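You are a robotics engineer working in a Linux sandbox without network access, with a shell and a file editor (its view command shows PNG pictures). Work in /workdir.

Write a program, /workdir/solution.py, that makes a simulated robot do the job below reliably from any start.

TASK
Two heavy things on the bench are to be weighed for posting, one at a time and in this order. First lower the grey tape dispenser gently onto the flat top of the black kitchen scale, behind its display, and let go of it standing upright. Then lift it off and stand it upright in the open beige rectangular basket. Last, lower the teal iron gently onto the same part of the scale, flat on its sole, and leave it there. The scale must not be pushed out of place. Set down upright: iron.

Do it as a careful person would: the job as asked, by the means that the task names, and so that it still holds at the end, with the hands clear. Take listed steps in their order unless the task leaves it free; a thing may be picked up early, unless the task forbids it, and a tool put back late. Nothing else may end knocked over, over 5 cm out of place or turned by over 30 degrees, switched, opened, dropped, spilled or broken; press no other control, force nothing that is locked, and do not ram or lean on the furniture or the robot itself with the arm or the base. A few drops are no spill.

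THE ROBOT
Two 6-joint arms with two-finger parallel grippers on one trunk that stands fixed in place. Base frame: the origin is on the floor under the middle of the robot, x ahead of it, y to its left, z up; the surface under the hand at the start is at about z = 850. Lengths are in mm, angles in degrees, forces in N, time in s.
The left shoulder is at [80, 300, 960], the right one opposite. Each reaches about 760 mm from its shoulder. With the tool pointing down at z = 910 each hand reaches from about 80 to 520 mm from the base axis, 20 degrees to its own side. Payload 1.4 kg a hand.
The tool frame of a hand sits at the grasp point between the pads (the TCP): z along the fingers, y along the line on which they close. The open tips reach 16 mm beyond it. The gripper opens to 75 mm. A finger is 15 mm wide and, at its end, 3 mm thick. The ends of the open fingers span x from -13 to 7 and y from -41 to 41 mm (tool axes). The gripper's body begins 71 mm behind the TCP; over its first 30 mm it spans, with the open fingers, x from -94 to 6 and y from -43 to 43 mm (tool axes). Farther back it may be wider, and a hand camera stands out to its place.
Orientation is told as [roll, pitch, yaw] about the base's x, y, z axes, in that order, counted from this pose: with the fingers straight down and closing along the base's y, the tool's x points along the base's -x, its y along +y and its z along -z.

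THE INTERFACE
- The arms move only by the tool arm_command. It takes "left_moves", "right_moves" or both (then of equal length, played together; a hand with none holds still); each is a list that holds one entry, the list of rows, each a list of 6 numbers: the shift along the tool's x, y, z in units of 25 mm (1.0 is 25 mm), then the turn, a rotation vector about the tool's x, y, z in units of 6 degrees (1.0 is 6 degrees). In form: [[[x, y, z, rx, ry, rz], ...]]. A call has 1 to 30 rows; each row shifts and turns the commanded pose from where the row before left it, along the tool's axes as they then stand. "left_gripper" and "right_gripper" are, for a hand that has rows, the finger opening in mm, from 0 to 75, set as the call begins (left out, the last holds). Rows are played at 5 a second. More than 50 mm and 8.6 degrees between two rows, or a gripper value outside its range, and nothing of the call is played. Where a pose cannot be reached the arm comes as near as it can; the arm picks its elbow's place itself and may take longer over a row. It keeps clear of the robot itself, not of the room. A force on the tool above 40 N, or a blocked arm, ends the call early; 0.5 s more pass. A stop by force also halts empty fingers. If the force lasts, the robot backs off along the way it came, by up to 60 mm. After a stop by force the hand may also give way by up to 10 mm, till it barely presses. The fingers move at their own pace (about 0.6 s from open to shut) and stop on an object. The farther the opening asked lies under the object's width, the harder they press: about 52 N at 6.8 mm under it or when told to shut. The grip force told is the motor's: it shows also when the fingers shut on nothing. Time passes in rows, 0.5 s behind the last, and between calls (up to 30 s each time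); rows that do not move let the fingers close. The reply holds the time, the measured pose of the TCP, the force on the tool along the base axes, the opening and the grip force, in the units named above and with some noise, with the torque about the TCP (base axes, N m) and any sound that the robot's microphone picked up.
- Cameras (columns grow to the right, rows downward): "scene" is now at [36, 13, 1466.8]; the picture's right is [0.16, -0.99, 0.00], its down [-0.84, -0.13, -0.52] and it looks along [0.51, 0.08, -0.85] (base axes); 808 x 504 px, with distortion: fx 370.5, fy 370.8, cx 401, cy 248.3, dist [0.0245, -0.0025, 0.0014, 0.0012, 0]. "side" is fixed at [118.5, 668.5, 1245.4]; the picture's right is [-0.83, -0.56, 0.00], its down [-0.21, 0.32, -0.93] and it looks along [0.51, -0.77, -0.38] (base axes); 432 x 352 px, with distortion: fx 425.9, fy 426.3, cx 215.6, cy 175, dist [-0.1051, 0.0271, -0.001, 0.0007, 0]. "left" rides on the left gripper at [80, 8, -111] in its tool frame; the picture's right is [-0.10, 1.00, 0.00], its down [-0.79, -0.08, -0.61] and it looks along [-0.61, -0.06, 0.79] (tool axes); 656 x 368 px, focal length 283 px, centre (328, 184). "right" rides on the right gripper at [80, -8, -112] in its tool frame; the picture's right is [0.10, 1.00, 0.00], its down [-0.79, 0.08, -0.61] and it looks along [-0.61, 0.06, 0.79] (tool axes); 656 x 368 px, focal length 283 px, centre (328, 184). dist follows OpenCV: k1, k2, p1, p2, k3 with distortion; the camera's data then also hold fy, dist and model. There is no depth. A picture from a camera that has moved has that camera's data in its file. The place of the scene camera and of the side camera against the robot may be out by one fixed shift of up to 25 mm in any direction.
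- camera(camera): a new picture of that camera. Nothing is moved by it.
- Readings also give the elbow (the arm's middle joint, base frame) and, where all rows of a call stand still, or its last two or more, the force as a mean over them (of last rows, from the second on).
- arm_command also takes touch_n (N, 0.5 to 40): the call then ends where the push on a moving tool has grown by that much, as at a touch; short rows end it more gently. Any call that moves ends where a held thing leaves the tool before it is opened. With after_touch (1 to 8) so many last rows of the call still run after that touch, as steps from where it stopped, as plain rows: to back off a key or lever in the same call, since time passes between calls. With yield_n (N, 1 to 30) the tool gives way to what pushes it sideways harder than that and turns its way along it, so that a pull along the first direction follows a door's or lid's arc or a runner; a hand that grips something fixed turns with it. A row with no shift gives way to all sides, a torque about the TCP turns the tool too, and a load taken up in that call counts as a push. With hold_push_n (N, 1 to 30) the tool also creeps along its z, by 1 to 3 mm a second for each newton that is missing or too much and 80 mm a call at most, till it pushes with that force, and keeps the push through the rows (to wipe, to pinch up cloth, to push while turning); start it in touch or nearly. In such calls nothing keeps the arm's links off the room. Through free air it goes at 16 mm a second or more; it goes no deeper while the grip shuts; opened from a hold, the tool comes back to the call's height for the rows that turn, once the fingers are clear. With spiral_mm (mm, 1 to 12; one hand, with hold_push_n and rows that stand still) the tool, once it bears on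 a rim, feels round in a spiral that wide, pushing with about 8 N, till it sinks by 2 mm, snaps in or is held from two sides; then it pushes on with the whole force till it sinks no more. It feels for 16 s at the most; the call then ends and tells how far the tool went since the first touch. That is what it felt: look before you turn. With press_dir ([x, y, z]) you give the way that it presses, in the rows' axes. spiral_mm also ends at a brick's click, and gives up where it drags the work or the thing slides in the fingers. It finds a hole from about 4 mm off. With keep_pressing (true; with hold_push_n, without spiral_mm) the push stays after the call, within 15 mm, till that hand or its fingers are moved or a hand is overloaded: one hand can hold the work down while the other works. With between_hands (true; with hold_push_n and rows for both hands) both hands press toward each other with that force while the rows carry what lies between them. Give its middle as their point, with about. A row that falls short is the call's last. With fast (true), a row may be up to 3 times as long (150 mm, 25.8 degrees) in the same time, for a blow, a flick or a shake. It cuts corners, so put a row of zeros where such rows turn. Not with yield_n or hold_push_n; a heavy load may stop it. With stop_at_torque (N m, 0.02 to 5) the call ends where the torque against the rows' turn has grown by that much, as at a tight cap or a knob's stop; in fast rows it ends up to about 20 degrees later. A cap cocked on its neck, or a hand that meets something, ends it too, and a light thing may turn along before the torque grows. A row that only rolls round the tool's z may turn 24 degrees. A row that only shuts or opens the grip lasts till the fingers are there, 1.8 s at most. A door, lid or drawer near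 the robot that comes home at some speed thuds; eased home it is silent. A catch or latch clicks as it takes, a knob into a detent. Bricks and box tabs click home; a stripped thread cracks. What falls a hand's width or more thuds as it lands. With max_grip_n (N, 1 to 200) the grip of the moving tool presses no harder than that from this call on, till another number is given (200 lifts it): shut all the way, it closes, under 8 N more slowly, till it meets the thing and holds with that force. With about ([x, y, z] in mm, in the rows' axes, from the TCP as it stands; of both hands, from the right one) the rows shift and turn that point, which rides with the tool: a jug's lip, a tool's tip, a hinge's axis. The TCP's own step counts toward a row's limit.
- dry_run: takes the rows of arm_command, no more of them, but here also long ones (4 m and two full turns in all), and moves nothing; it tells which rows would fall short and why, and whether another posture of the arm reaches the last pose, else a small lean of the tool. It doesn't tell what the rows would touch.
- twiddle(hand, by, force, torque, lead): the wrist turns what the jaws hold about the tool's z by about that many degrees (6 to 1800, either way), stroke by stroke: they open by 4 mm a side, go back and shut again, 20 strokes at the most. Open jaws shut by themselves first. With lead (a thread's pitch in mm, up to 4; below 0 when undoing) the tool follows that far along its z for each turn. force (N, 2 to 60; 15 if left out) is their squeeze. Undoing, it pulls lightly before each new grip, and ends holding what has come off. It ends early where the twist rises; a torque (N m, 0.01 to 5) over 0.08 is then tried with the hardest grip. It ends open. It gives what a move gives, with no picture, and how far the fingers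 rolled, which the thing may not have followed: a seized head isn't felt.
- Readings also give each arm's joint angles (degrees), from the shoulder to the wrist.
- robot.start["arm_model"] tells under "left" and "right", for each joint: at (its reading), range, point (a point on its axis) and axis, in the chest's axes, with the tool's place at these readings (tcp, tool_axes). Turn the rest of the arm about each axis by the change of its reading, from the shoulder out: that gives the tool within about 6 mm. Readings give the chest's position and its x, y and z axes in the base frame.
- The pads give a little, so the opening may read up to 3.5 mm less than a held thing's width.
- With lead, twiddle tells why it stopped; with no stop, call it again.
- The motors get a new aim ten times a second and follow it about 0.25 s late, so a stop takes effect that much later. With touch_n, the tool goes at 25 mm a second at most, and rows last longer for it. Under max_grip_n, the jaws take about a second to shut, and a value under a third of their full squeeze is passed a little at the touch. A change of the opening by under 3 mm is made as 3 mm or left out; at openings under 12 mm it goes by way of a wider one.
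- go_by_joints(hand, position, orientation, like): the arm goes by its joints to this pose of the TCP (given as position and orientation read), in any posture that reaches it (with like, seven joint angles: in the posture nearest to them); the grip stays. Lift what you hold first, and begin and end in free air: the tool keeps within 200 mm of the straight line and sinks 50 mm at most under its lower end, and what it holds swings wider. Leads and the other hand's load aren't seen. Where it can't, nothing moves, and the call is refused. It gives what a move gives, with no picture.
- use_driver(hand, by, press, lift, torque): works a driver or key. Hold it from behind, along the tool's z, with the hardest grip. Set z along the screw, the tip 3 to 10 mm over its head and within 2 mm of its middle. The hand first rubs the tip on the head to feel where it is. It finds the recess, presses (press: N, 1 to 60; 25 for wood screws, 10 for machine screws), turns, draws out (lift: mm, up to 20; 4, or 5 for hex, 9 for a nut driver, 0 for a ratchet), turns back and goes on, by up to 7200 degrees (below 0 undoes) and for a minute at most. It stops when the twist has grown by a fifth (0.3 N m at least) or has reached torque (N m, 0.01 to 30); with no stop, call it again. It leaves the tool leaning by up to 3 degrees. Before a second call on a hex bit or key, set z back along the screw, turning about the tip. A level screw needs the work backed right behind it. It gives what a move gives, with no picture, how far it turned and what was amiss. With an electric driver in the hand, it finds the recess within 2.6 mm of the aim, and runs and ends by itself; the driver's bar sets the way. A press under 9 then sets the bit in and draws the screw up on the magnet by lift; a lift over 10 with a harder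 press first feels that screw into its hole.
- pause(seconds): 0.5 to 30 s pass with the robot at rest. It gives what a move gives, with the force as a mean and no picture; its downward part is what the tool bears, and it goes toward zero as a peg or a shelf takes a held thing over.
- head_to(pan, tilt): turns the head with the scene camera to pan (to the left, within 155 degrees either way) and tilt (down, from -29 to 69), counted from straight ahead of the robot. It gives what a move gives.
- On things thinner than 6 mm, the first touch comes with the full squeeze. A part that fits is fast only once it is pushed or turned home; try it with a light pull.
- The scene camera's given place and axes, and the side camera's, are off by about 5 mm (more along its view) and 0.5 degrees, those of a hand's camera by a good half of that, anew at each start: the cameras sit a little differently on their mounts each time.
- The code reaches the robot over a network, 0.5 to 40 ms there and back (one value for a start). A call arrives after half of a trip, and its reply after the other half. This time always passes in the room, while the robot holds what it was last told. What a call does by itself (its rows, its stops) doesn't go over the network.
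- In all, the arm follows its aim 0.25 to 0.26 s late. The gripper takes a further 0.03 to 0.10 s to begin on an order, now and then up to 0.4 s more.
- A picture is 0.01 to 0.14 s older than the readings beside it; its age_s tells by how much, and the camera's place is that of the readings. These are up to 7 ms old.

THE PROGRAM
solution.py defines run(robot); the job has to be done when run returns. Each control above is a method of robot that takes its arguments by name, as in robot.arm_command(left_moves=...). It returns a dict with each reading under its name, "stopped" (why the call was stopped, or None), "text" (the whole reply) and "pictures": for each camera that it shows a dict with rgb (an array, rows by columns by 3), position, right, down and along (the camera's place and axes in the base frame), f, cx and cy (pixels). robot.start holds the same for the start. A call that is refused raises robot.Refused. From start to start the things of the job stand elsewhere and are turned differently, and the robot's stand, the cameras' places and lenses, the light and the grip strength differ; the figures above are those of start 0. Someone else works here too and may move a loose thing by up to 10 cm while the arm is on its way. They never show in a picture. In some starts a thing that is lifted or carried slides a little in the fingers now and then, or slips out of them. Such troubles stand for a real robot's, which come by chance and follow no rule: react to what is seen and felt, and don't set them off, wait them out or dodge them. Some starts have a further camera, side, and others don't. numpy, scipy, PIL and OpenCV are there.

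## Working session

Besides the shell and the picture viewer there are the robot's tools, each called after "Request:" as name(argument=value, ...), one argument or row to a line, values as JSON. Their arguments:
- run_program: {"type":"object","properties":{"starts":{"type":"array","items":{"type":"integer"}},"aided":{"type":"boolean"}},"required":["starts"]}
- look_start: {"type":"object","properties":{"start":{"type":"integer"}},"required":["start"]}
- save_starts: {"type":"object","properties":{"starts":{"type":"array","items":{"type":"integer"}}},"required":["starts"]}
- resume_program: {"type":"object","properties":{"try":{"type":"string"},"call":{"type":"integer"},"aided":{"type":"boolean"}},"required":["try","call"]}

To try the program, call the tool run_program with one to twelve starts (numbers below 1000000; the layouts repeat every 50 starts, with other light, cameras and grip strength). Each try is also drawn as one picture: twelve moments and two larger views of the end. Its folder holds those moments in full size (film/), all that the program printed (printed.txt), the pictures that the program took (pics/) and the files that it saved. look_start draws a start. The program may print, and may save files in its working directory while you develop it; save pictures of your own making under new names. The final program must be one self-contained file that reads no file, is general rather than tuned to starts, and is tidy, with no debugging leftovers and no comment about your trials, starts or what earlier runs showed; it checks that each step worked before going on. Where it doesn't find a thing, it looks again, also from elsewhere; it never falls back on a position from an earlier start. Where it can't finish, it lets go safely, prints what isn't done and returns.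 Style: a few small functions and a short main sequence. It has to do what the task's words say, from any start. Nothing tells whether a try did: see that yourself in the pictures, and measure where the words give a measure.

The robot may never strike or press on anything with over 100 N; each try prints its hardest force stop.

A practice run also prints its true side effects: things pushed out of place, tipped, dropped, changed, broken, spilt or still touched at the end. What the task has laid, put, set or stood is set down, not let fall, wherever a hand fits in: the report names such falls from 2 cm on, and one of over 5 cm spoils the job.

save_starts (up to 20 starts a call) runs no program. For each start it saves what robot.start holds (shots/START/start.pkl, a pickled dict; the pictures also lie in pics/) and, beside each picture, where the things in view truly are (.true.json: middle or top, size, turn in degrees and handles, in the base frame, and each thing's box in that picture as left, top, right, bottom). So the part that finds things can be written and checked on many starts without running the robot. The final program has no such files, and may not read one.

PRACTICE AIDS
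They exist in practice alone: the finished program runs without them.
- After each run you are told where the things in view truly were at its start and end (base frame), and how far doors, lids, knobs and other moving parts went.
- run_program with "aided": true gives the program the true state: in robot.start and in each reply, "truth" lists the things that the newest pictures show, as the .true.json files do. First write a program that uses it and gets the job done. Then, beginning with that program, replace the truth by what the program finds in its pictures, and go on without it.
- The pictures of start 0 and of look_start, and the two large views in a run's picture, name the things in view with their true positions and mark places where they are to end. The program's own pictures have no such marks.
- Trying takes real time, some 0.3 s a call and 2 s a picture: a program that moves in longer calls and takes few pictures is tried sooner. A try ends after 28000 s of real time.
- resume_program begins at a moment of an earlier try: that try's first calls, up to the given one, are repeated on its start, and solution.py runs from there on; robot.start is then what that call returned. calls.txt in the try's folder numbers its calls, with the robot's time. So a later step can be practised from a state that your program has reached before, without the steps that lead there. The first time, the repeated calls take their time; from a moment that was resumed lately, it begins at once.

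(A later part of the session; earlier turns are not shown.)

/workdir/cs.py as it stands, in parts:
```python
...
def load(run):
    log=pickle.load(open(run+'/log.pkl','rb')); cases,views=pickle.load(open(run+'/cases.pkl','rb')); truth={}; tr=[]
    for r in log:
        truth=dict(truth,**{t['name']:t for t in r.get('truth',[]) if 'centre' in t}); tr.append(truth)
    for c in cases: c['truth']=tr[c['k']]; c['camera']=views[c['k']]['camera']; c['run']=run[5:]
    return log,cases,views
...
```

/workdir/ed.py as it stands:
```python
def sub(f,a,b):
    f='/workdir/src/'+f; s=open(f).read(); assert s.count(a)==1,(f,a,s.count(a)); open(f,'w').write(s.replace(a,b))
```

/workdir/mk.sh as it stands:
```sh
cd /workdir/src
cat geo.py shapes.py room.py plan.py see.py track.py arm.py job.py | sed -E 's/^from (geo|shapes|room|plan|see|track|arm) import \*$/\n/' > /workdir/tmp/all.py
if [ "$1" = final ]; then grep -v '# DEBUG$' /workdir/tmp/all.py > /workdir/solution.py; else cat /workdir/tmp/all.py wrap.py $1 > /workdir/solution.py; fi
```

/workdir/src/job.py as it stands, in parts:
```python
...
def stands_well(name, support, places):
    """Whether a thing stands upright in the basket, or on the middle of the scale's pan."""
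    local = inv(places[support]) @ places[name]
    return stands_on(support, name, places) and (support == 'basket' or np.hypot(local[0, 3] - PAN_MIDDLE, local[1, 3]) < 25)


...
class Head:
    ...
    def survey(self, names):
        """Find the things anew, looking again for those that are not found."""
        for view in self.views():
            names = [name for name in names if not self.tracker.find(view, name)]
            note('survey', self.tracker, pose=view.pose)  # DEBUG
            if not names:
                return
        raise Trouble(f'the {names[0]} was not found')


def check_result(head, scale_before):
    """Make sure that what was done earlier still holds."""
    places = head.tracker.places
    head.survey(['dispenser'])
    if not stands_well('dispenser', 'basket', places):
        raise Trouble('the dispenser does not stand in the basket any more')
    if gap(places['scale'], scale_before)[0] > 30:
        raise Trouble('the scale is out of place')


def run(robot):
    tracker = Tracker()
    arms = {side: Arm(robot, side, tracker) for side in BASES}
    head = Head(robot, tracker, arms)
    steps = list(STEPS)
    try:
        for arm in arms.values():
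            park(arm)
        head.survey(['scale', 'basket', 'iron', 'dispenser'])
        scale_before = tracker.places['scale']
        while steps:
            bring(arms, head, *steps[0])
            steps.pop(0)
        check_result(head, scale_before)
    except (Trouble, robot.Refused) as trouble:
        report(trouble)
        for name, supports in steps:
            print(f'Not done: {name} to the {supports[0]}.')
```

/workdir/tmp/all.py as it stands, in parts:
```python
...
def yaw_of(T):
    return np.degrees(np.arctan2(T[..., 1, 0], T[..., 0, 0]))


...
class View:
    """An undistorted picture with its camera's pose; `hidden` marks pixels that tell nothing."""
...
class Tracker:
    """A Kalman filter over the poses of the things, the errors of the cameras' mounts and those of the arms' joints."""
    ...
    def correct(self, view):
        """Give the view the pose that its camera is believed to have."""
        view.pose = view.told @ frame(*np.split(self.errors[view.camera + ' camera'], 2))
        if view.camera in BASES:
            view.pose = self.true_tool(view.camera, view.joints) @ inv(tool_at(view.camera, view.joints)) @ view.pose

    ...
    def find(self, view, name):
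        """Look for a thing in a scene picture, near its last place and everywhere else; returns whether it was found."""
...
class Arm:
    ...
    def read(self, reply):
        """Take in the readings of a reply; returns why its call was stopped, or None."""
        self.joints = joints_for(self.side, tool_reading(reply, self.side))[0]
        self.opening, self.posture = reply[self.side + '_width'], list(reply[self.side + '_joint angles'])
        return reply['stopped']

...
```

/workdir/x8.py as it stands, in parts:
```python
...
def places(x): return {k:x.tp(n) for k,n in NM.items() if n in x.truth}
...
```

Request:
resume_program(
  try="050_start30",
  call=26,
)

```text
start 30: the program ran to its end; ended at 68 s after 2 calls; force stops 1, the hardest at 40 N; side effects: tape is still touched; picture: runs/053_start30/film.png
truly, at the start (base frame, mm): tape dispenser middle [422.0, 165.0, 886.0], turned -29.0 degrees; kitchen scale pan top [478.0, -100.0, 868.0], turned -90.0 degrees; scrap basket top [726.0, 28.0, 856.0], turned 110.0 degrees; iron middle [514.0, -422.0, 926.0], turned -89.0 degrees; felt square middle [442.0, 338.0, 851.0], its own corners [[350.0, 448.0, 851.0], [331.0, 252.0, 851.0], [528.0, 232.0, 852.0], [548.0, 428.0, 851.0]], 100% lying open; kitchen scale tare button middle [374.0, -155.0, 869.0], slid to -0.0 (shut 0.0, open 2.0); iron heat dial middle [514.0, -437.0, 929.0], turned to 0.0 degrees (shut 0.0, open 270.0); kitchen scale middle [460.0, -100.0, 859.0], turned -90.0 degrees; linen square middle [715.0, 336.0, 851.0], its own corners [[606.0, 433.0, 852.0], [615.0, 238.0, 851.0], [812.0, 246.0, 853.0], [803.0, 440.0, 853.0]], 100% lying open; tailors chalk drawer middle [536.0, -53.0, 688.0], slid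 to 0.0 (shut 0.0, open 382.0); drum carder crank middle [546.0, 620.0, 996.0], turned to 0.0 degrees (shut 0.0, open 360.0); drum carder drum middle [650.0, 620.0, 960.0], turned to 0.0 degrees (shut 0.0, open 360.0); scrap basket middle [726.0, 28.0, 885.0], turned 110.0 degrees
truly, at the end (base frame, mm): tape dispenser middle [426.0, 168.0, 886.0], turned -120.0 degrees; kitchen scale pan top [478.0, -100.0, 868.0], turned -90.0 degrees; scrap basket top [726.0, 28.0, 856.0], turned 110.0 degrees; iron middle [514.0, -422.0, 926.0], turned -89.0 degrees; felt square middle [443.0, 337.0, 850.0], its own corners [[350.0, 448.0, 851.0], [331.0, 252.0, 851.0], [529.0, 231.0, 852.0], [548.0, 428.0, 851.0]], 100% lying open; kitchen scale middle [460.0, -100.0, 859.0], turned -90.0 degrees; tailors chalk drawer middle [536.0, -53.0, 688.0], slid to 0.0 (shut 0.0, open 382.0); kitchen scale tare button middle [374.0, -155.0, 869.0], slid to -0.0 (shut 0.0, open 2.0); iron heat dial middle [514.0, -437.0, 929.0], turned to 0.0 degrees (shut 0.0, open 270.0); foil board middle [170.0, -750.0, 852.0], turned -180.0 degrees; scrap basket middle [726.0, 28.0, 885.0], turned 110.0 degrees; linen square middle [715.0, 336.0, 851.0], its own corners [[606.0, 433.0, 852.0], [615.0, 238.0, 851.0], [812.0, 246.0, 853.0], [803.0, 440.0, 853.0]], 100% lying open; embossing mill crank middle [50.0, -833.0, 1001.0], turned to 0.0 degrees (shut 0.0, open 1080.0); big beads drawer middle [536.0, -53.0, 510.0], slid to 0.0 (shut 0.0, open 382.0)
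truly, parts that move: kitchen scale tare button slides from 0 (shut) to 2 (open) mm: -0 at the start, -0 to -0 on the way, -0 at the end; iron heat dial turns from 0 (shut) to 270 (open) degrees: 0 at the start, 0 to 0 on the way, 0 at the end; tailors chalk drawer slides from 0 (shut) to 382 (open) mm: 0 at the start, 0 to 0 on the way, 0 at the end; drum carder crank turns from 0 (shut) to 360 (open) degrees: 0 at the start, 0 to 0 on the way, 0 at the end; drum carder drum turns from 0 (shut) to 360 (open) degrees: 0 at the start, 0 to 0 on the way, 0 at the end; embossing mill crank turns from 0 (shut) to 1080 (open) degrees: 0 at the start, 0 to 0 on the way, 0 at the end; big beads drawer slides from 0 (shut) to 382 (open) mm: 0 at the start, 0 to 0 on the way, 0 at the end
t 66.6
left_position [423.4, 163.2, 870.6]
left_orientation [0.8, -9.4, -119.4]
left_ft_force [0.7, -0.3, -0.5]
left_moment [-0.11, 0.03, 0.02]
left_joint angles [23.0, 28.0, 0.0, 93.6, 58.6, 80.5, -96.4]
left_elbow [193.0, 243.9, 1193.1]
stopped stopped in row 10 (left hand): the force on the tool passed its limit at 40 N (the readings are from after the stop); the commanded pose is now the measured one
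[423.4, 163.3, 870.5] [-0.7, -0.3, 0.7]
```

```bash
cd /workdir && cat > solution.py <<'E'
import numpy as np
def run(robot):
    for i in range(10):
        r = robot.arm_command(left_moves=[[[-0.012,0,0.075,0,0,0]]])
        print(i, r['left_position'], r['left_orientation'], r['left_ft_force'], r['left_moment'], r['left_width'], r['stopped'])
E
```

```text
(no output)
```

Request:
resume_program(
  try="050_start30",
  call=25,
)

```text
start 30: the program ran to its end; ended at 71 s after 10 calls; force stops 0; side effects: tape is still touched; picture: runs/054_start30/film.png
truly, at the start (base frame, mm): tape dispenser middle [422.0, 165.0, 886.0], turned -29.0 degrees; kitchen scale pan top [478.0, -100.0, 868.0], turned -90.0 degrees; scrap basket top [726.0, 28.0, 856.0], turned 110.0 degrees; iron middle [514.0, -422.0, 926.0], turned -89.0 degrees; felt square middle [442.0, 338.0, 851.0], its own corners [[350.0, 448.0, 851.0], [331.0, 252.0, 851.0], [528.0, 232.0, 852.0], [548.0, 428.0, 851.0]], 100% lying open; kitchen scale tare button middle [374.0, -155.0, 869.0], slid to -0.0 (shut 0.0, open 2.0); iron heat dial middle [514.0, -437.0, 929.0], turned to 0.0 degrees (shut 0.0, open 270.0); kitchen scale middle [460.0, -100.0, 859.0], turned -90.0 degrees; linen square middle [715.0, 336.0, 851.0], its own corners [[606.0, 433.0, 852.0], [615.0, 238.0, 851.0], [812.0, 246.0, 853.0], [803.0, 440.0, 853.0]], 100% lying open; tailors chalk drawer middle [536.0, -53.0, 688.0], slid to 0.0 (shut 0.0, open 382.0); drum carder crank middle [546.0, 620.0, 996.0], turned to 0.0 degrees (shut 0.0, open 360.0); drum carder drum middle [650.0, 620.0, 960.0], turned to 0.0 degrees (shut 0.0, open 360.0); scrap basket middle [726.0, 28.0, 885.0],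 turned 110.0 degrees
truly, at the end (base frame, mm): tape dispenser middle [426.0, 168.0, 886.0], turned -120.0 degrees; kitchen scale pan top [478.0, -100.0, 868.0], turned -90.0 degrees; scrap basket top [726.0, 28.0, 856.0], turned 110.0 degrees; iron middle [514.0, -422.0, 926.0], turned -89.0 degrees; felt square middle [443.0, 337.0, 850.0], its own corners [[350.0, 448.0, 851.0], [331.0, 252.0, 851.0], [529.0, 232.0, 852.0], [548.0, 428.0, 851.0]], 100% lying open; kitchen scale middle [460.0, -100.0, 859.0], turned -90.0 degrees; tailors chalk drawer middle [536.0, -53.0, 688.0], slid to 0.0 (shut 0.0, open 382.0); kitchen scale tare button middle [374.0, -155.0, 869.0], slid to -0.0 (shut 0.0, open 2.0); iron heat dial middle [514.0, -437.0, 929.0], turned to 0.0 degrees (shut 0.0, open 270.0); foil board middle [170.0, -750.0, 852.0], turned -180.0 degrees; scrap basket middle [726.0, 28.0, 885.0], turned 110.0 degrees; linen square middle [715.0, 336.0, 851.0], its own corners [[606.0, 433.0, 852.0], [615.0, 238.0, 851.0], [812.0, 246.0, 853.0], [803.0, 440.0, 853.0]], 100% lying open; embossing mill crank middle [50.0, -833.0, 1001.0], turned to 0.0 degrees (shut 0.0, open 1080.0); big beads drawer middle [536.0, -53.0, 510.0], slid to 0.0 (shut 0.0, open 382.0)
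truly, parts that move: kitchen scale tare button slides from 0 (shut) to 2 (open) mm: -0 at the start, -0 to -0 on the way, -0 at the end; iron heat dial turns from 0 (shut) to 270 (open) degrees: 0 at the start, 0 to 0 on the way, 0 at the end; tailors chalk drawer slides from 0 (shut) to 382 (open) mm: 0 at the start, 0 to 0 on the way, 0 at the end; drum carder crank turns from 0 (shut) to 360 (open) degrees: 0 at the start, 0 to 0 on the way, 0 at the end; drum carder drum turns from 0 (shut) to 360 (open) degrees: 0 at the start, 0 to 0 on the way, 0 at the end; embossing mill crank turns from 0 (shut) to 1080 (open) degrees: 0 at the start, 0 to 0 on the way, 0 at the end; big beads drawer slides from 0 (shut) to 382 (open) mm: 0 at the start, 0 to 0 on the way, 0 at the end
0 [424.1, 162.9, 870.8] [0.9, -9.0, -119.4] [-0.6, 0.3, 1.3] [-0.34, 0.06, -0.02] 57.8 None
1 [424.1, 162.8, 870.7] [0.9, -9.0, -119.4] [0.7, 1.9, 2.0] [-0.41, 0.07, -0.05] 57.8 None
2 [424.1, 162.7, 870.6] [0.9, -9.0, -119.4] [0.2, 1.0, 1.8] [-0.41, 0.16, -0.06] 57.8 None
3 [424.0, 162.6, 870.5] [0.9, -9.0, -119.4] [0.9, 2.6, 4.0] [-0.49, 0.18, -0.11] 57.8 None
4 [424.1, 162.6, 870.4] [0.9, -9.0, -119.4] [1.7, 2.2, 3.9] [-0.51, 0.18, -0.11] 57.8 None
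5 [424.1, 162.3, 870.5] [1.0, -9.0, -119.4] [3.4, 0.6, 5.8] [-0.36, 0.59, -0.11] 57.8 None
6 [423.9, 162.2, 870.4] [1.1, -8.9, -119.3] [5.3, -0.7, 6.9] [-0.05, 0.49, -0.03] 57.9 None
7 [423.7, 162.2, 870.3] [1.2, -8.6, -119.2] [4.0, 1.4, 7.6] [-0.3, 0.62, -0.13] 57.9 None
8 [423.7, 162.1, 870.2] [1.2, -8.6, -119.2] [4.4, 0.3, 8.3] [-0.28, 0.68, -0.09] 57.8 None
9 [423.6, 162.0, 869.7] [1.2, -8.6, -119.2] [3.9, 1.5, 11.0] [-0.3, 0.79, -0.17] 57.8 None
```

```bash
cd /workdir && sh mk.sh final && md5sum solution.py; grep -l "passed its limit" runs/*/printed.txt runs/*/out.txt 2>/dev/null | tr '\n' ' '; echo; grep -l "was blocked" runs/04*/printed.txt runs/04*/out.txt runs/05*/printed.txt 2>/dev/null | tr '\n' ' '
```

```text
5e4093af6a1da354f6a74fb9d774ef69  solution.py
runs/050_start30/printed.txt runs/053_start30/printed.txt runs/010_start11/out.txt runs/041_start103/out.txt runs/049_start73/out.txt 
runs/050_start32/printed.txt 
```

```bash
cd /workdir && for d in 041_start103 049_start73; do echo == $d; grep -n -B6 -A3 "passed its limit" runs/$d/out.txt | sed -E 's/ +/ /g' | cut -c1-230; done
```

```text
== 041_start103
12- !! 84.6 stopped in row 9 (left hand): the held thing left the tool; the commanded pose is now the measured one []
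13-Trouble: stopped in row 9 (left hand): the held thing left the tool; the commanded pose is now the measured one.
14- 32 85.3 held dispenser m0.24 n445 x 0.0 d[ 5.5 2.5 12. ] w19 grip[ 1.7 0.6 20.9] rot[-0. 0. -0.] seen ba0.8 |sc[ 2 -12 0]-0 |di[ 1 -10 62]1 z850 t1
15- 35 89.3 held dispenser m0.23 n445 x 0.0 d[ 5.5 3.5 13. ] w19 grip[ 1.7 0.6 20.9] rot[0. 0. 0.] seen ba0.9 |sc[ 2 -12 0]-0 |di[ 2 -11 62]1 z850 t2
16- 36 91.8 over off[ 3.1 -3.7 14.9] [-1.3 -1.8 -0.4]
17- 37 91.8 held dispenser m0.26 n445 x 0.0 d[ 6. 4. 13.5] w19 grip[ 1.7 0.6 20.9] rot[ 0. -0. 0.] seen ba0.8 |sc[ 2 -12 0]-0 |di[ 2 -9 62]1 z850 t1
18: !! 99.3 stopped (left hand): the force on the tool passed its limit at 42 N (the readings are from after the stop); the commanded pose is now the measured one []
19:Trouble: stopped (left hand): the force on the tool passed its limit at 42 N (the readings are from after the stop); the commanded pose is now the measured one.
20- 42 102.2 touch off[-0. -1.1 -0.8] [-0. -0.3 -0.1]
21- 43 104.7 borne off[-0.4 -0.7 -2.1] [-0.1 -0.2 -0.2]
22- 44 105.8 relaxed off[0. 0. 0.] [-0. 0. -0.]
== 049_start73
11- 26 67.0 borne off[0.6 0.9 0. ] [ 0.1 -0.4 0.2]
12- 27 68.1 relaxed off[0. 0. 0.] [-0. 0. -0.]
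13- 35 90.1 survey |sc[ 4 -8 0]-0 |ba[ 8 -6 0]0 |ir[ 4 -13 0]0 |di[ 6 -3 0]-1
14-PLAN left dispenser ['scale', 'basket'] 217.25 [10. 0. 23.] 40 spot [18. 0.] 125
15- 37 98.3 examine dispenser m0.66 n256 x 0.3 d[ 1.1 2.1 -0.2] |sc[ 4 -8 0]-0 |di[ 7 -2 0]-1 z850 t0
16- 39 101.8 examine dispenser m0.71 n355 x 1.4 d[0.8 3.1 0.3] |sc[ 4 -7 0]-0 |di[ 7 -1 0]-0 z850 t0
17: !! 107.0 stopped in row 1 (left hand): the force on the tool passed its limit at 40 N (the readings are from after the stop); the commanded pose is now the measured one []
18:Trouble: stopped in row 1 (left hand): the force on the tool passed its limit at 40 N (the readings are from after the stop); the commanded pose is now the measured one.
19- 44 112.0 touch off[ 0. 0.3 -6.1] [ 0.1 -0.3 -0.1]
20- 45 114.6 borne off[ 0. 0.3 -6.1] [ 0.1 -0.3 -0.1]
21- 46 115.7 relaxed off[0. 0. 0.] [-0. 0. -0.]
```

```bash
cd /workdir && cat src/track.py
```

```text
from see import *
# ---------------------------------------------------------------- keeping track

JOINT_DOUBT = np.diag(np.radians([.6, .9, .5, 1.2, 1.0, 2.0]) ** 2)
JOINT_PLAY = np.diag(np.radians([.12, .2, .2, .5, .5, .7]) ** 2)
ERROR_DOUBTS = {'scene camera': spread(13, .6), 'left camera': spread((1.6, 2, 3), .3), 'right camera': spread((1.6, 2, 3), .3),
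                'left': JOINT_DOUBT, 'right': JOINT_DOUBT}


class Tracker:
    """A Kalman filter over the poses of the things, the errors of the cameras' mounts and those of the arms' joints."""

    def __init__(self):
        self.places = {}
        self.errors = {key: np.zeros(6) for key in ERROR_DOUBTS}
        self.slots = {key: slice(6 * i, 6 * i + 6) for i, key in enumerate([*ERROR_DOUBTS, *SHAPES])}
        self.doubt = block_diag(*ERROR_DOUBTS.values(), np.zeros((6 * len(SHAPES),) * 2))

    def loosen(self, key, doubt):
        self.doubt[self.slots[key], self.slots[key]] += doubt

    def put(self, name, T, doubt):
        self.places[name] = T
        self.doubt[self.slots[name]] = self.doubt[:, self.slots[name]] = 0
        self.loosen(name, doubt)

    def true_tool(self, side, q):
        return tool_at(side, q + np.degrees(self.errors[side]))

    def correct(self, view):
        """Give the view the pose that its camera is believed to have."""
        view.pose = view.told @ frame(*np.split(self.errors[view.camera + ' camera'], 2))
        if view.camera in BASES:
            view.pose = self.true_tool(view.camera, view.joints) @ inv(tool_at(view.camera, view.joints)) @ view.pose

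    def mask(self, view, name, place):
        """Hide what is in front of a thing at that place: the robot, and the nearer parts of the other things."""
        self.correct(view)
        view.hidden = view.robot_mask.copy()

        def distance(T, part):
            return np.linalg.norm(apply(T, part.points).mean(0) - view.pose[:3, 3])
        own = distance(place, SOLIDS[name][0]) if name in FOOTPRINTS else np.inf
        for other, T in without(self.places, name, 'scale').items():
            view.hide([p for p in (SOLIDS if other == 'basket' else SHAPES)[other] if distance(T, p) < own], T, 3)

    def sensitivity(self, view, T, name):
        """How the seen pose T of a thing (or of the fingers, with no name) depends on the filter's state."""
        H = np.zeros((6, len(self.doubt)))
        H[:, self.slots[view.camera + ' camera']] = -lever(view.pose, T) @ block_diag(view.pose[:3, :3], view.pose[:3, :3])
        if name:
            H[:, self.slots[name]] = np.eye(6)
        if name and view.camera in BASES:
            H[:, self.slots[view.camera]] = -lever(tool_at(view.camera, view.joints), T) @ jacobian(view.camera, view.joints)
        return H

    def weigh(self, view, parts, T, name):
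        """Fit a thing near its believed pose T and, if it is there, learn from that.

        Returns the share of its outline that matches: 0 if it is not there, None if too little of it is in view."""
        H = self.sensitivity(view, T, name)
        ray = np.r_[T[:3, 3] - view.pose[:3, 3], 0, 0, 0]
        doubt = H @ self.doubt @ H.T + spread(.003 * np.linalg.norm(ray) + .4, .6) + np.outer(ray, ray) * .007 ** 2
        starts = [None] + ([slide(view, parts, T, 45, 1)[0]] if np.trace(doubt[:3, :3]) > 12 ** 2 else [])
        found, left, matched, count = max((fit(view, parts, T, doubt, start) for start in starts), key=lambda result: result[2])
        change = offset(found, T)
        self.debug = (name, matched, count, change, change @ inv(doubt) @ change, found)  # DEBUG
        if count < 25:
            return None
        if matched < .35 or change @ inv(doubt) @ change > 30:
            return 0.0
        gain = self.doubt @ H.T @ inv(doubt)
        self.doubt -= gain @ (doubt - left) @ gain.T
        for key in self.errors:
            self.errors[key] += gain[self.slots[key]] @ change
        for key in self.places:
            self.places[key] = displaced(self.places[key], gain[self.slots[key]] @ change)
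        return matched

    def observe(self, view, name):
        self.mask(view, name, self.places[name])
        return self.weigh(view, SHAPES[name], self.places[name], name)

    def observe_fingers(self, view, opening):
        """The fingertips' place in the picture tells how the hand's camera sits."""
        self.correct(view)
        view.hidden = np.zeros_like(view.robot_mask)
        view.hidden[205:] = 1
        return self.weigh(view, fingertip_parts(opening), self.true_tool(view.camera, view.joints), None)

    def rivals(self, name, T):
        """Poses that are easily mistaken for T: further along the thing's length, or on and off an edge that is near."""
        along = [resting(name, T @ shift(x), self.places) for x in (-90, -60, -30, 30, 60, 90)]
        around = [resting(name, shift(10 * np.cos(a), 10 * np.sin(a)) @ T, self.places) for a in np.arange(8) * np.pi / 4]
        around += [resting(name, shift(z=z) @ T, self.places) for z in (-RIM, RIM)]
        return along + [S for S in around if gap(S, T)[1] > 5]

    def review(self, view, name, guesses):
        """Change over to one of the guesses if it fits clearly better than the believed pose. Returns the best score."""
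        unsure, slack = (spread(4, 1.5), 25) if view.camera in BASES else (spread((3, 3, .5), 0), 10)
        rated = []
        for T in [self.places[name], *guesses]:
            self.mask(view, name, T)
            T, score = rate(view, SHAPES[name], T, rest_doubt(T) + unsure)
            rated.append((T, score - gap(T, self.places[name])[0] / 4000))
        (held, least), (T, score) = rated[0], max(rated, key=lambda found: found[1])
        changed = score > max(least + .06, .5) and max(np.array(gap(T, held)) / (slack, 5)) > 1
        self.reviewed = (name, round(least, 2), round(score, 2), changed, np.round(gap(T, held)))  # DEBUG
        if changed:
            self.put(name, resting(name, T, self.places) if view.camera in BASES else T, 9 * rest_doubt(T))
        return score

    def find(self, view, name):
        """Look for a thing in a scene picture, near its last place and everywhere else; returns whether it was found."""
        known = name in self.places
        if known:
            self.loosen(name, spread((4, 4, 0), (0, 0, 3)))
            if name not in FOOTPRINTS and (self.observe(view, name) or 0) > .5:
                return True
        self.correct(view)
        view.hidden = view.robot_mask.copy()
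        T, before = search(view, name, self.places), dict(self.places)
        if not known:
            self.put(name, T, 36 * rest_doubt(T))
        guesses = [T, *self.rivals(name, T), *self.rivals(name, self.places[name])] if name in FOOTPRINTS else [T]
        if self.review(view, name, guesses) < (.42 if known else .55):
            self.places.clear()
            self.places.update(before)
            return False
        self.observe(view, name)
        self.loosen(name, spread((9, 9, 0), (0, 0, 4)) * (name == 'basket'))
        return True
```

```bash
cd /workdir && cat rp.py | head -60; echo ----; cat ol.py | head -40; ls runs/050_start37/pics | grep scene.png; cat runs/050_start37/pics/010_scene.json
```

```text
# replays a logged run through a built solution file; pickles (view, tracker state) at every observe/review/observe_held: rp.py SOLUTION RUN...
import sys,pickle,glob,copy,importlib.util,os,io,contextlib
import numpy as np
from multiprocessing import Pool
class Refused(Exception): pass
class End(BaseException): pass
class Fake:
    Refused=Refused
    def __init__(s,log): s.log=log; s.start=log[0]; s.k=0
    def __getattr__(s,name):
        def call(**kw):
            if s.k+1>=len(s.log) or s.log[s.k+1]['call'][0]!=name: raise End(f'diverged at {s.k+1} {name}')
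            s.k+=1; r=dict(s.log[s.k]); r.pop('notes',None); return r
        return call
def job(a):
    sol,run=a
    spec=importlib.util.spec_from_file_location('sol',sol); m=importlib.util.module_from_spec(spec); spec.loader.exec_module(m)
    log=pickle.load(open(run+'/log.pkl','rb')); fake=Fake(log); cases=[]; views={}
    def state(t): return dict(places={k:v.copy() for k,v in t.places.items()},errors={k:v.copy() for k,v in t.errors.items()},doubt=t.doubt.copy())
    init=m.View.__init__
    def vinit(s,p,woods=None):
        s.woods=[w.copy() for w in woods] if woods is not None else None; s.k=fake.k; init(s,p,woods)
    m.View.__init__=vinit
    def wrapm(meth):
        f=getattr(m.Tracker,meth)
        def g(t,view,name,*rest):
            st=state(t); r=f(t,view,name,*rest)
            views[view.k]=dict(camera=view.camera,woods=view.woods,joints=getattr(view,'joints',None),mask=np.packbits(view.robot_mask))
            cases.append(dict(k=view.k,meth=meth,name=name,state=st,rest=rest,result=r,debug=getattr(t,'debug',None),caller=sys._getframe(1).f_code.co_name,caller2=sys._getframe(2).f_code.co_name))
            return r
        setattr(m.Tracker,meth,g)
    for meth in ('observe','review','observe_held','find'): wrapm(meth)
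    m.note=lambda *a,**k:None
    why='end'
    with contextlib.redirect_stdout(io.StringIO()):
        try: m._run(fake)
        except End as e: why=str(e)
    pickle.dump((cases,views),open(run+'/cases.pkl','wb'))
    return f'{run} {why} {fake.k}/{len(log)-1} cases {len(cases)}'
if __name__=='__main__':
    with Pool(2) as P:
        for o in P.imap(job,[(sys.argv[1],r) for a in sys.argv[2:] for r in sorted(glob.glob('runs/'+a+'*'))]): print(o,flush=True)
----
# open-loop replay: the logged pictures and joint readings through the present perception. ol.py [-v] RUN...
import sys; sys.path.insert(0,'src')
from dev import *
import job as J
from multiprocessing import Pool
J.note=lambda *a,**k:None
J.print=lambda *a,**k:None
class Rob:
    def camera(s,camera): return s.cur
def go(run):
    log=pickle.load(open(run+'/log.pkl','rb')); rob=Rob(); rob.start=log[0]; t=Tracker(); arms={s:J.Arm(rob,s,t) for s in BASES}; head=J.Head(rob,t,arms); truth={}; ev=[]; last='dispenser'; cur=None; pending=None; npic=0
    def err(n,ref='scale'):
        if NM[n] not in truth or n not in t.places: return np.full(4,np.nan)
        T,S=tpose(truth[NM[n]]),tpose(truth[NM[ref]]); P,Q=t.places[n],t.places[ref]
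        if n=='dispenser': P=P@shift(z=36); T=T.copy(); T[:3,3]=truth[NM[n]]['centre']
        return np.r_[((P-Q)-(T-S))[:3,3],wrap(yaw_of(P)-yaw_of(T),180 if n=='basket' else 360)]
    for k,r in enumerate(log[1:],1):
        for x in r.get('truth',[]):
            if 'centre' in x: truth[x['name']]=x
            elif x['name']=='scrap basket': truth[x['name']]=dict(x,centre=x['top'],foot_top_z=[850])
        name,kw=r['call']; rob.cur=r; labels=[n[0] for n in r.get('notes',[])]
        for s,a in arms.items():
            if kw.get(s+'_gripper')==0: a.grip=inv(t.places[last])@a.pose; a.hold=None; cur=a
            if 'left_position' in r and name!='camera' and (s+'_moves' in kw or kw.get('hand')==s): a.read(r); cur=a
        if name=='camera':
            npic+=1
            if npic>LIMIT: break
        for label in labels or (['carry'] if name=='camera' and kw['camera']=='scene' else []):
            w=label.split()
            if label=='survey':
                if kw.get('camera')!='scene': continue
                first=log[k-1]['call'][1].get('pan')==-5
                if first: pending=['scale','basket','iron','dispenser'] if not t.places else ['scale','basket',last if not (k>len(log)-3 and len(log[k-2].get('notes',[]))) else 'dispenser']
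                v=head.look()
                for n in list(pending):
                    t.reviewed=None; t.debug=None; f=t.find(v,n); ev.append((k,'find',n,f,t.reviewed,t.debug and t.debug[1:3],err(n),truth.get(NM[n],{}).get('tilt',0),lean_of(t.places[n]) if n in t.places else 0))
                    if f: pending.remove(n)
            elif label=='carry':
                sup='basket' if support_at(t.places[last],t.places)=='basket' else 'scale'; m=t.observe(head.look(),sup); ev.append((k,'carry',sup,m,t.debug[1:3]))
            elif w[0]=='examine':
000_scene.png
010_scene.png
026_scene.png
060_scene.png
122_scene.png
151_scene.png
218_scene.png
220_scene.png
{"position": [48.9, -8.4, 1480.2], "right": [-0.0887, -0.9961, 0.0], "down": [-0.7633, 0.068, -0.6424], "along": [0.6399, -0.057, -0.7664], "f": 312.4, "cx": 401.0, "cy": 248.3, "fy": 312.6, "dist": [0.0245, -0.0025, 0.0014, 0.0012, 0], "model": "radial", "age_s": 0.023}
```

```bash
cd /workdir && cat > d1.py <<'E'
import sys, json, glob, cv2, numpy as np
import solution as S
np.set_printoptions(precision=1, suppress=True, linewidth=150)
def pic(f):
    d=json.load(open(f[:-4]+'.json')); d['rgb']=cv2.imread(f)[...,::-1].copy(); return d
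for run in sys.argv[1:]:
    fs=sorted(glob.glob(run+'/pics/*_scene.png'))[1:]
    t=S.Tracker(); v=S.View(pic(fs[0])); v.camera='scene'; t.correct(v); v.robot_mask=v.hidden.copy()
    for n in ['scale','basket','iron','dispenser']:
        f=t.find(v,n); print(run[-2:],n,f,t.places[n][:3,3] if f else None, round(S.yaw_of(t.places[n])) if f else None, end=' | ')
    print()
E
python d1.py runs/050_start3?
```

```text
30 scale True [ 456.4 -106.9  850. ] 0 | 30 basket True [727.2  23.2 850. ] 110 | 30 iron True [ 509.4 -431.5  850. ] -88 | 30 dispenser True [422.6 163.4 850. ] -29 | 
31 scale True [476.4 -89.5 850. ] 0 | 31 basket True [721.1  83.  850. ] 167 | 31 iron True [ 502.6 -392.4  850. ] -153 | 31 dispenser True [448.  186.5 850. ] 20 | 
32 scale True [461.9 -11.4 850. ] 0 | 32 basket True [723.5 102.2 850. ] -172 | 32 iron True [ 532.  -346.8  850. ] -15 | 32 dispenser True [355.9 266.4 850. ] -154 | 
33 scale True [458.5  -3.  850. ] 0 | 33 basket True [708.5 178.2 850. ] 19 | 33 iron True [ 480.1 -347.9  850. ] 173 | 33 dispenser True [439.4 217.8 850. ] -5 | 
34 scale True [ 459.3 -161.1  850. ] 0 | 34 basket True [736.7 -21.3 850. ] 31 | 34 iron True [ 443.5 -390.9  850. ] -146 | 34 dispenser True [418.3  37.7 850. ] -83 | 
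35 scale True [453.1  10.5 850. ] 0 | 35 basket True [683.6 157.3 850. ] 78 | 35 iron True [ 572.6 -317.4  850. ] 122 | 35 dispenser True [395.8 204.2 850. ] 129 | 
36 scale True [ 460.6 -105.1  850. ] 0 | 36 basket True [698.2  34.5 850. ] 77 | 36 iron True [ 456.2 -345.6  850. ] -161 | 36 dispenser True [441.8 129.  850. ] -86 | 
37 scale True [440.5  -2.5 850. ] 0 | 37 basket True [713.8 189.6 850. ] -59 | 37 iron True [ 489.1 -274.8  850. ] -161 | 37 dispenser True [422.8 189.8 850. ] -179 | 
38 scale True [471.2  -8.2 850. ] 0 | 38 basket True [738.  132.5 850. ] -118 | 38 iron True [ 587.1 -345.7  850. ] -60 | 38 dispenser True [441.7 243.1 850. ] -89 | 
39 scale True [ 468.6 -101.   850. ] 0 | 39 basket True [761.2  99.2 850. ] -8 | 39 iron True [ 605.  -388.5  850. ] 109 | 39 dispenser True [398.  152.5 850. ] -177 | 
```

```bash
cd /workdir && cp -r src old/src_ctx10a && sed -n 40,80p ol.py; cat ed.py; nproc
```

```text
            elif w[0]=='examine':
                last=w[1] if w[1]!='basket' else last; e0=err(w[1]); t.reviewed=None
                try: J.examine(arms[kw['camera']],w[1]); ok=True
                except J.Trouble: ok=False
                ev.append((k,'examine',w[1],ok,t.reviewed,t.debug[1:3],err(w[1]),e0))
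            elif w[0]=='held':
                a=arms[kw['camera']]; g=a.grip; seen=J.check_hold(a,w[1]); over=support_at(t.places[w[1]],t.places)
                ev.append((k,'held',w[1],over,seen,t.debug[1:4],err(w[1],'basket' if over=='basket' else 'scale'),truth[NM[w[1]]]['tilt'],lean_of(t.places[w[1]]),wrap(err(w[1])[3]-err('basket')[3],180)))
            elif label=='relaxed':
                if cur.grip is not None:
                    left=resting(last,cur.pose@inv(cur.grip),t.places); t.put(last,left,rest_doubt(left))
                cur.grip=cur.hold=None
    return run[5:],ev
LIMIT=40
if __name__=='__main__':
    with Pool(2) as P: R=P.map(go,[r for a in sys.argv[2:] for r in sorted(glob.glob('runs/'+a+'*'))],1)
    pickle.dump(R,open('tmp/'+sys.argv[1]+'.pkl','wb'))
def sub(f,a,b):
    f='/workdir/src/'+f; s=open(f).read(); assert s.count(a)==1,(f,a,s.count(a)); open(f,'w').write(s.replace(a,b))
2
```

```bash
cd /workdir && python - <<'E'
from ed import sub
sub('track.py','''    def mask(self, view, name, place):''','''    def seen_from(self, view, name):
        """A thing's pose against the camera of a view, which stays the same while that camera's error is learnt."""
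        self.correct(view)
        return inv(view.pose) @ self.places[name]

    def mask(self, view, name, place):''')
sub('job.py','''"""Find the things anew, looking again for those that are not found."""''','''"""Find the things anew, looking again for those that are not found; returns the last picture."""''')
sub('job.py','''            if not names:
                return
''','''            if not names:
                return view
''')
sub('job.py','''def check_result(head, scale_before):
    """Make sure that what was done earlier still holds."""
    places = head.tracker.places
    head.survey(['dispenser'])
    if not stands_well('dispenser', 'basket', places):''','''def check_result(head, first_view, scale_before):
    """Make sure that what was done earlier still holds."""
    head.survey(['dispenser'])
    if not stands_well('dispenser', 'basket', head.tracker.places):''')
sub('job.py','''    if gap(places['scale'], scale_before)[0] > 30:''','''    if gap(head.tracker.seen_from(first_view, 'scale'), scale_before)[0] > 20:''')
sub('job.py','''        head.survey(['scale', 'basket', 'iron', 'dispenser'])
        scale_before = tracker.places['scale']
''','''        first_view = head.survey(['scale', 'basket', 'iron', 'dispenser'])
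        scale_before = tracker.seen_from(first_view, 'scale')
''')
sub('job.py','check_result(head, scale_before)\n    except','check_result(head, first_view, scale_before)\n    except')
s=open('ol.py').read()
s=s.replace("                    if f: pending.remove(n)\n","                    if f: pending.remove(n)\n                if not pending and first_view is None: first_view=v; before=t.seen_from(v,'scale'); old=t.places['scale']\n")
s=s.replace("pending=None; npic=0","pending=None; npic=0; first_view=None")
s=s.replace("    return run[5:],ev\n","    print(run[5:], 'new', np.round(gap(t.seen_from(first_view,'scale'),before),1), 'old', np.round(gap(t.places['scale'],old),1), flush=True)\n    return run[5:],ev\n").replace('LIMIT=40','LIMIT=400')
open('ol2.py','w').write(s)
E
timeout 570 python ol2.py x 049 044 042 2>&1 | tail -30
```

```text
Traceback (most recent call last):
  File "/workdir/ol2.py", line 47, in go
    a=arms[kw['camera']]; g=a.grip; seen=J.check_hold(a,w[1]); over=support_at(t.places[w[1]],t.places)
                                         ~~~~~~~~~~~~^^^^^^^^
  File "/workdir/src/job.py", line 42, in check_hold
    if not arm.holding:
           ^^^^^^^^^^^
  File "/workdir/src/arm.py", line 49, in holding
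    return self.grip is not None and abs(self.opening - self.width) < WIDTH_SLACK
                                         ~~~~~~~~~~~~~^~~~~~~~~~~~
TypeError: unsupported operand type(s) for -: 'float' and 'NoneType'
"""

The above exception was the direct cause of the following exception:

Traceback (most recent call last):
  File "/workdir/ol2.py", line 57, in <module>
    with Pool(2) as P: R=P.map(go,[r for a in sys.argv[2:] for r in sorted(glob.glob('runs/'+a+'*'))],1)
                         ~~~~~^^^^^^^^^^^^^^^^^^^^^^^^^^^^^^^^^^^^^^^^^^^^^^^^^^^^^^^^^^^^^^^^^^^^^^^^^^
TypeError: unsupported operand type(s) for -: 'float' and 'NoneType'
```

```bash
cd /workdir && sed -i 's/^J.note=lambda \*a,\*\*k:None/J.note=lambda *a,**k:None; J.Arm.holding=True/' ol2.py && timeout 570 python ol2.py x 049 044 042 2>&1 | tail -30
```

```text
049_start165 new [1.7 0.6] old [13.7  1.2]
049_start123 new [2.4 0.6] old [11.2  0.9]
049_start166 new [0.5 0.3] old [10.2  0.3]
049_start173 new [1.3 0.4] old [7.7 0.6]
049_start73 new [1.1 0.5] old [17.3  0.6]
049_start78 new [4.7 0.6] old [13.5  0.4]
044_start23 new [3.  0.1] old [20.5  0.5]
044_start25 new [0.4 0.3] old [14.2  0.3]
042_start103 new [0.9 0.3] old [10.7  0.3]
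042_start110 new [3.8 0.6] old [9.9 0.9]
042_start111 new [1.3 0.2] old [16.2  0.4]
042_start112 new [0.9 0.3] old [7.4 0.3]
042_start113 new [3.2 0.1] old [13.3  0.3]
042_start114 new [1.6 0.7] old [11.6  0.4]
042_start115 new [1.8 0.5] old [8.6 1.4]
042_start116 new [1.  0.3] old [16.5  0.5]
042_start117 new [0.5 0.6] old [15.1  0.2]
042_start118 new [2.6 0.3] old [15.8  0.5]
042_start119 new [0.9 0.7] old [10.1  0.5]
```

```bash
cd /workdir && sh mk.sh final && md5sum solution.py && diff old/final_050.py solution.py; python -c "import ast;ast.parse(open('solution.py').read())" && cp solution.py old/final_055.py
```

```text
6212250944d734e3063d09ada054461a  solution.py
808a809,813
>     def seen_from(self, view, name):
>         """A thing's pose against the camera of a view, which stays the same while that camera's error is learnt."""
>         self.correct(view)
>         return inv(view.pose) @ self.places[name]
> 
1335c1340
<         """Find the things anew, looking again for those that are not found."""
---
>         """Find the things anew, looking again for those that are not found; returns the last picture."""
1339c1344
<                 return
---
>                 return view
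1343c1348
< def check_result(head, scale_before):
---
> def check_result(head, first_view, scale_before):
1345d1349
<     places = head.tracker.places
1347c1351
<     if not stands_well('dispenser', 'basket', places):
---
>     if not stands_well('dispenser', 'basket', head.tracker.places):
1349c1353
<     if gap(places['scale'], scale_before)[0] > 30:
---
>     if gap(head.tracker.seen_from(first_view, 'scale'), scale_before)[0] > 20:
1361,1362c1365,1366
<         head.survey(['scale', 'basket', 'iron', 'dispenser'])
<         scale_before = tracker.places['scale']
---
>         first_view = head.survey(['scale', 'basket', 'iron', 'dispenser'])
>         scale_before = tracker.seen_from(first_view, 'scale')
1366c1370
<         check_result(head, scale_before)
---
>         check_result(head, first_view, scale_before)
```

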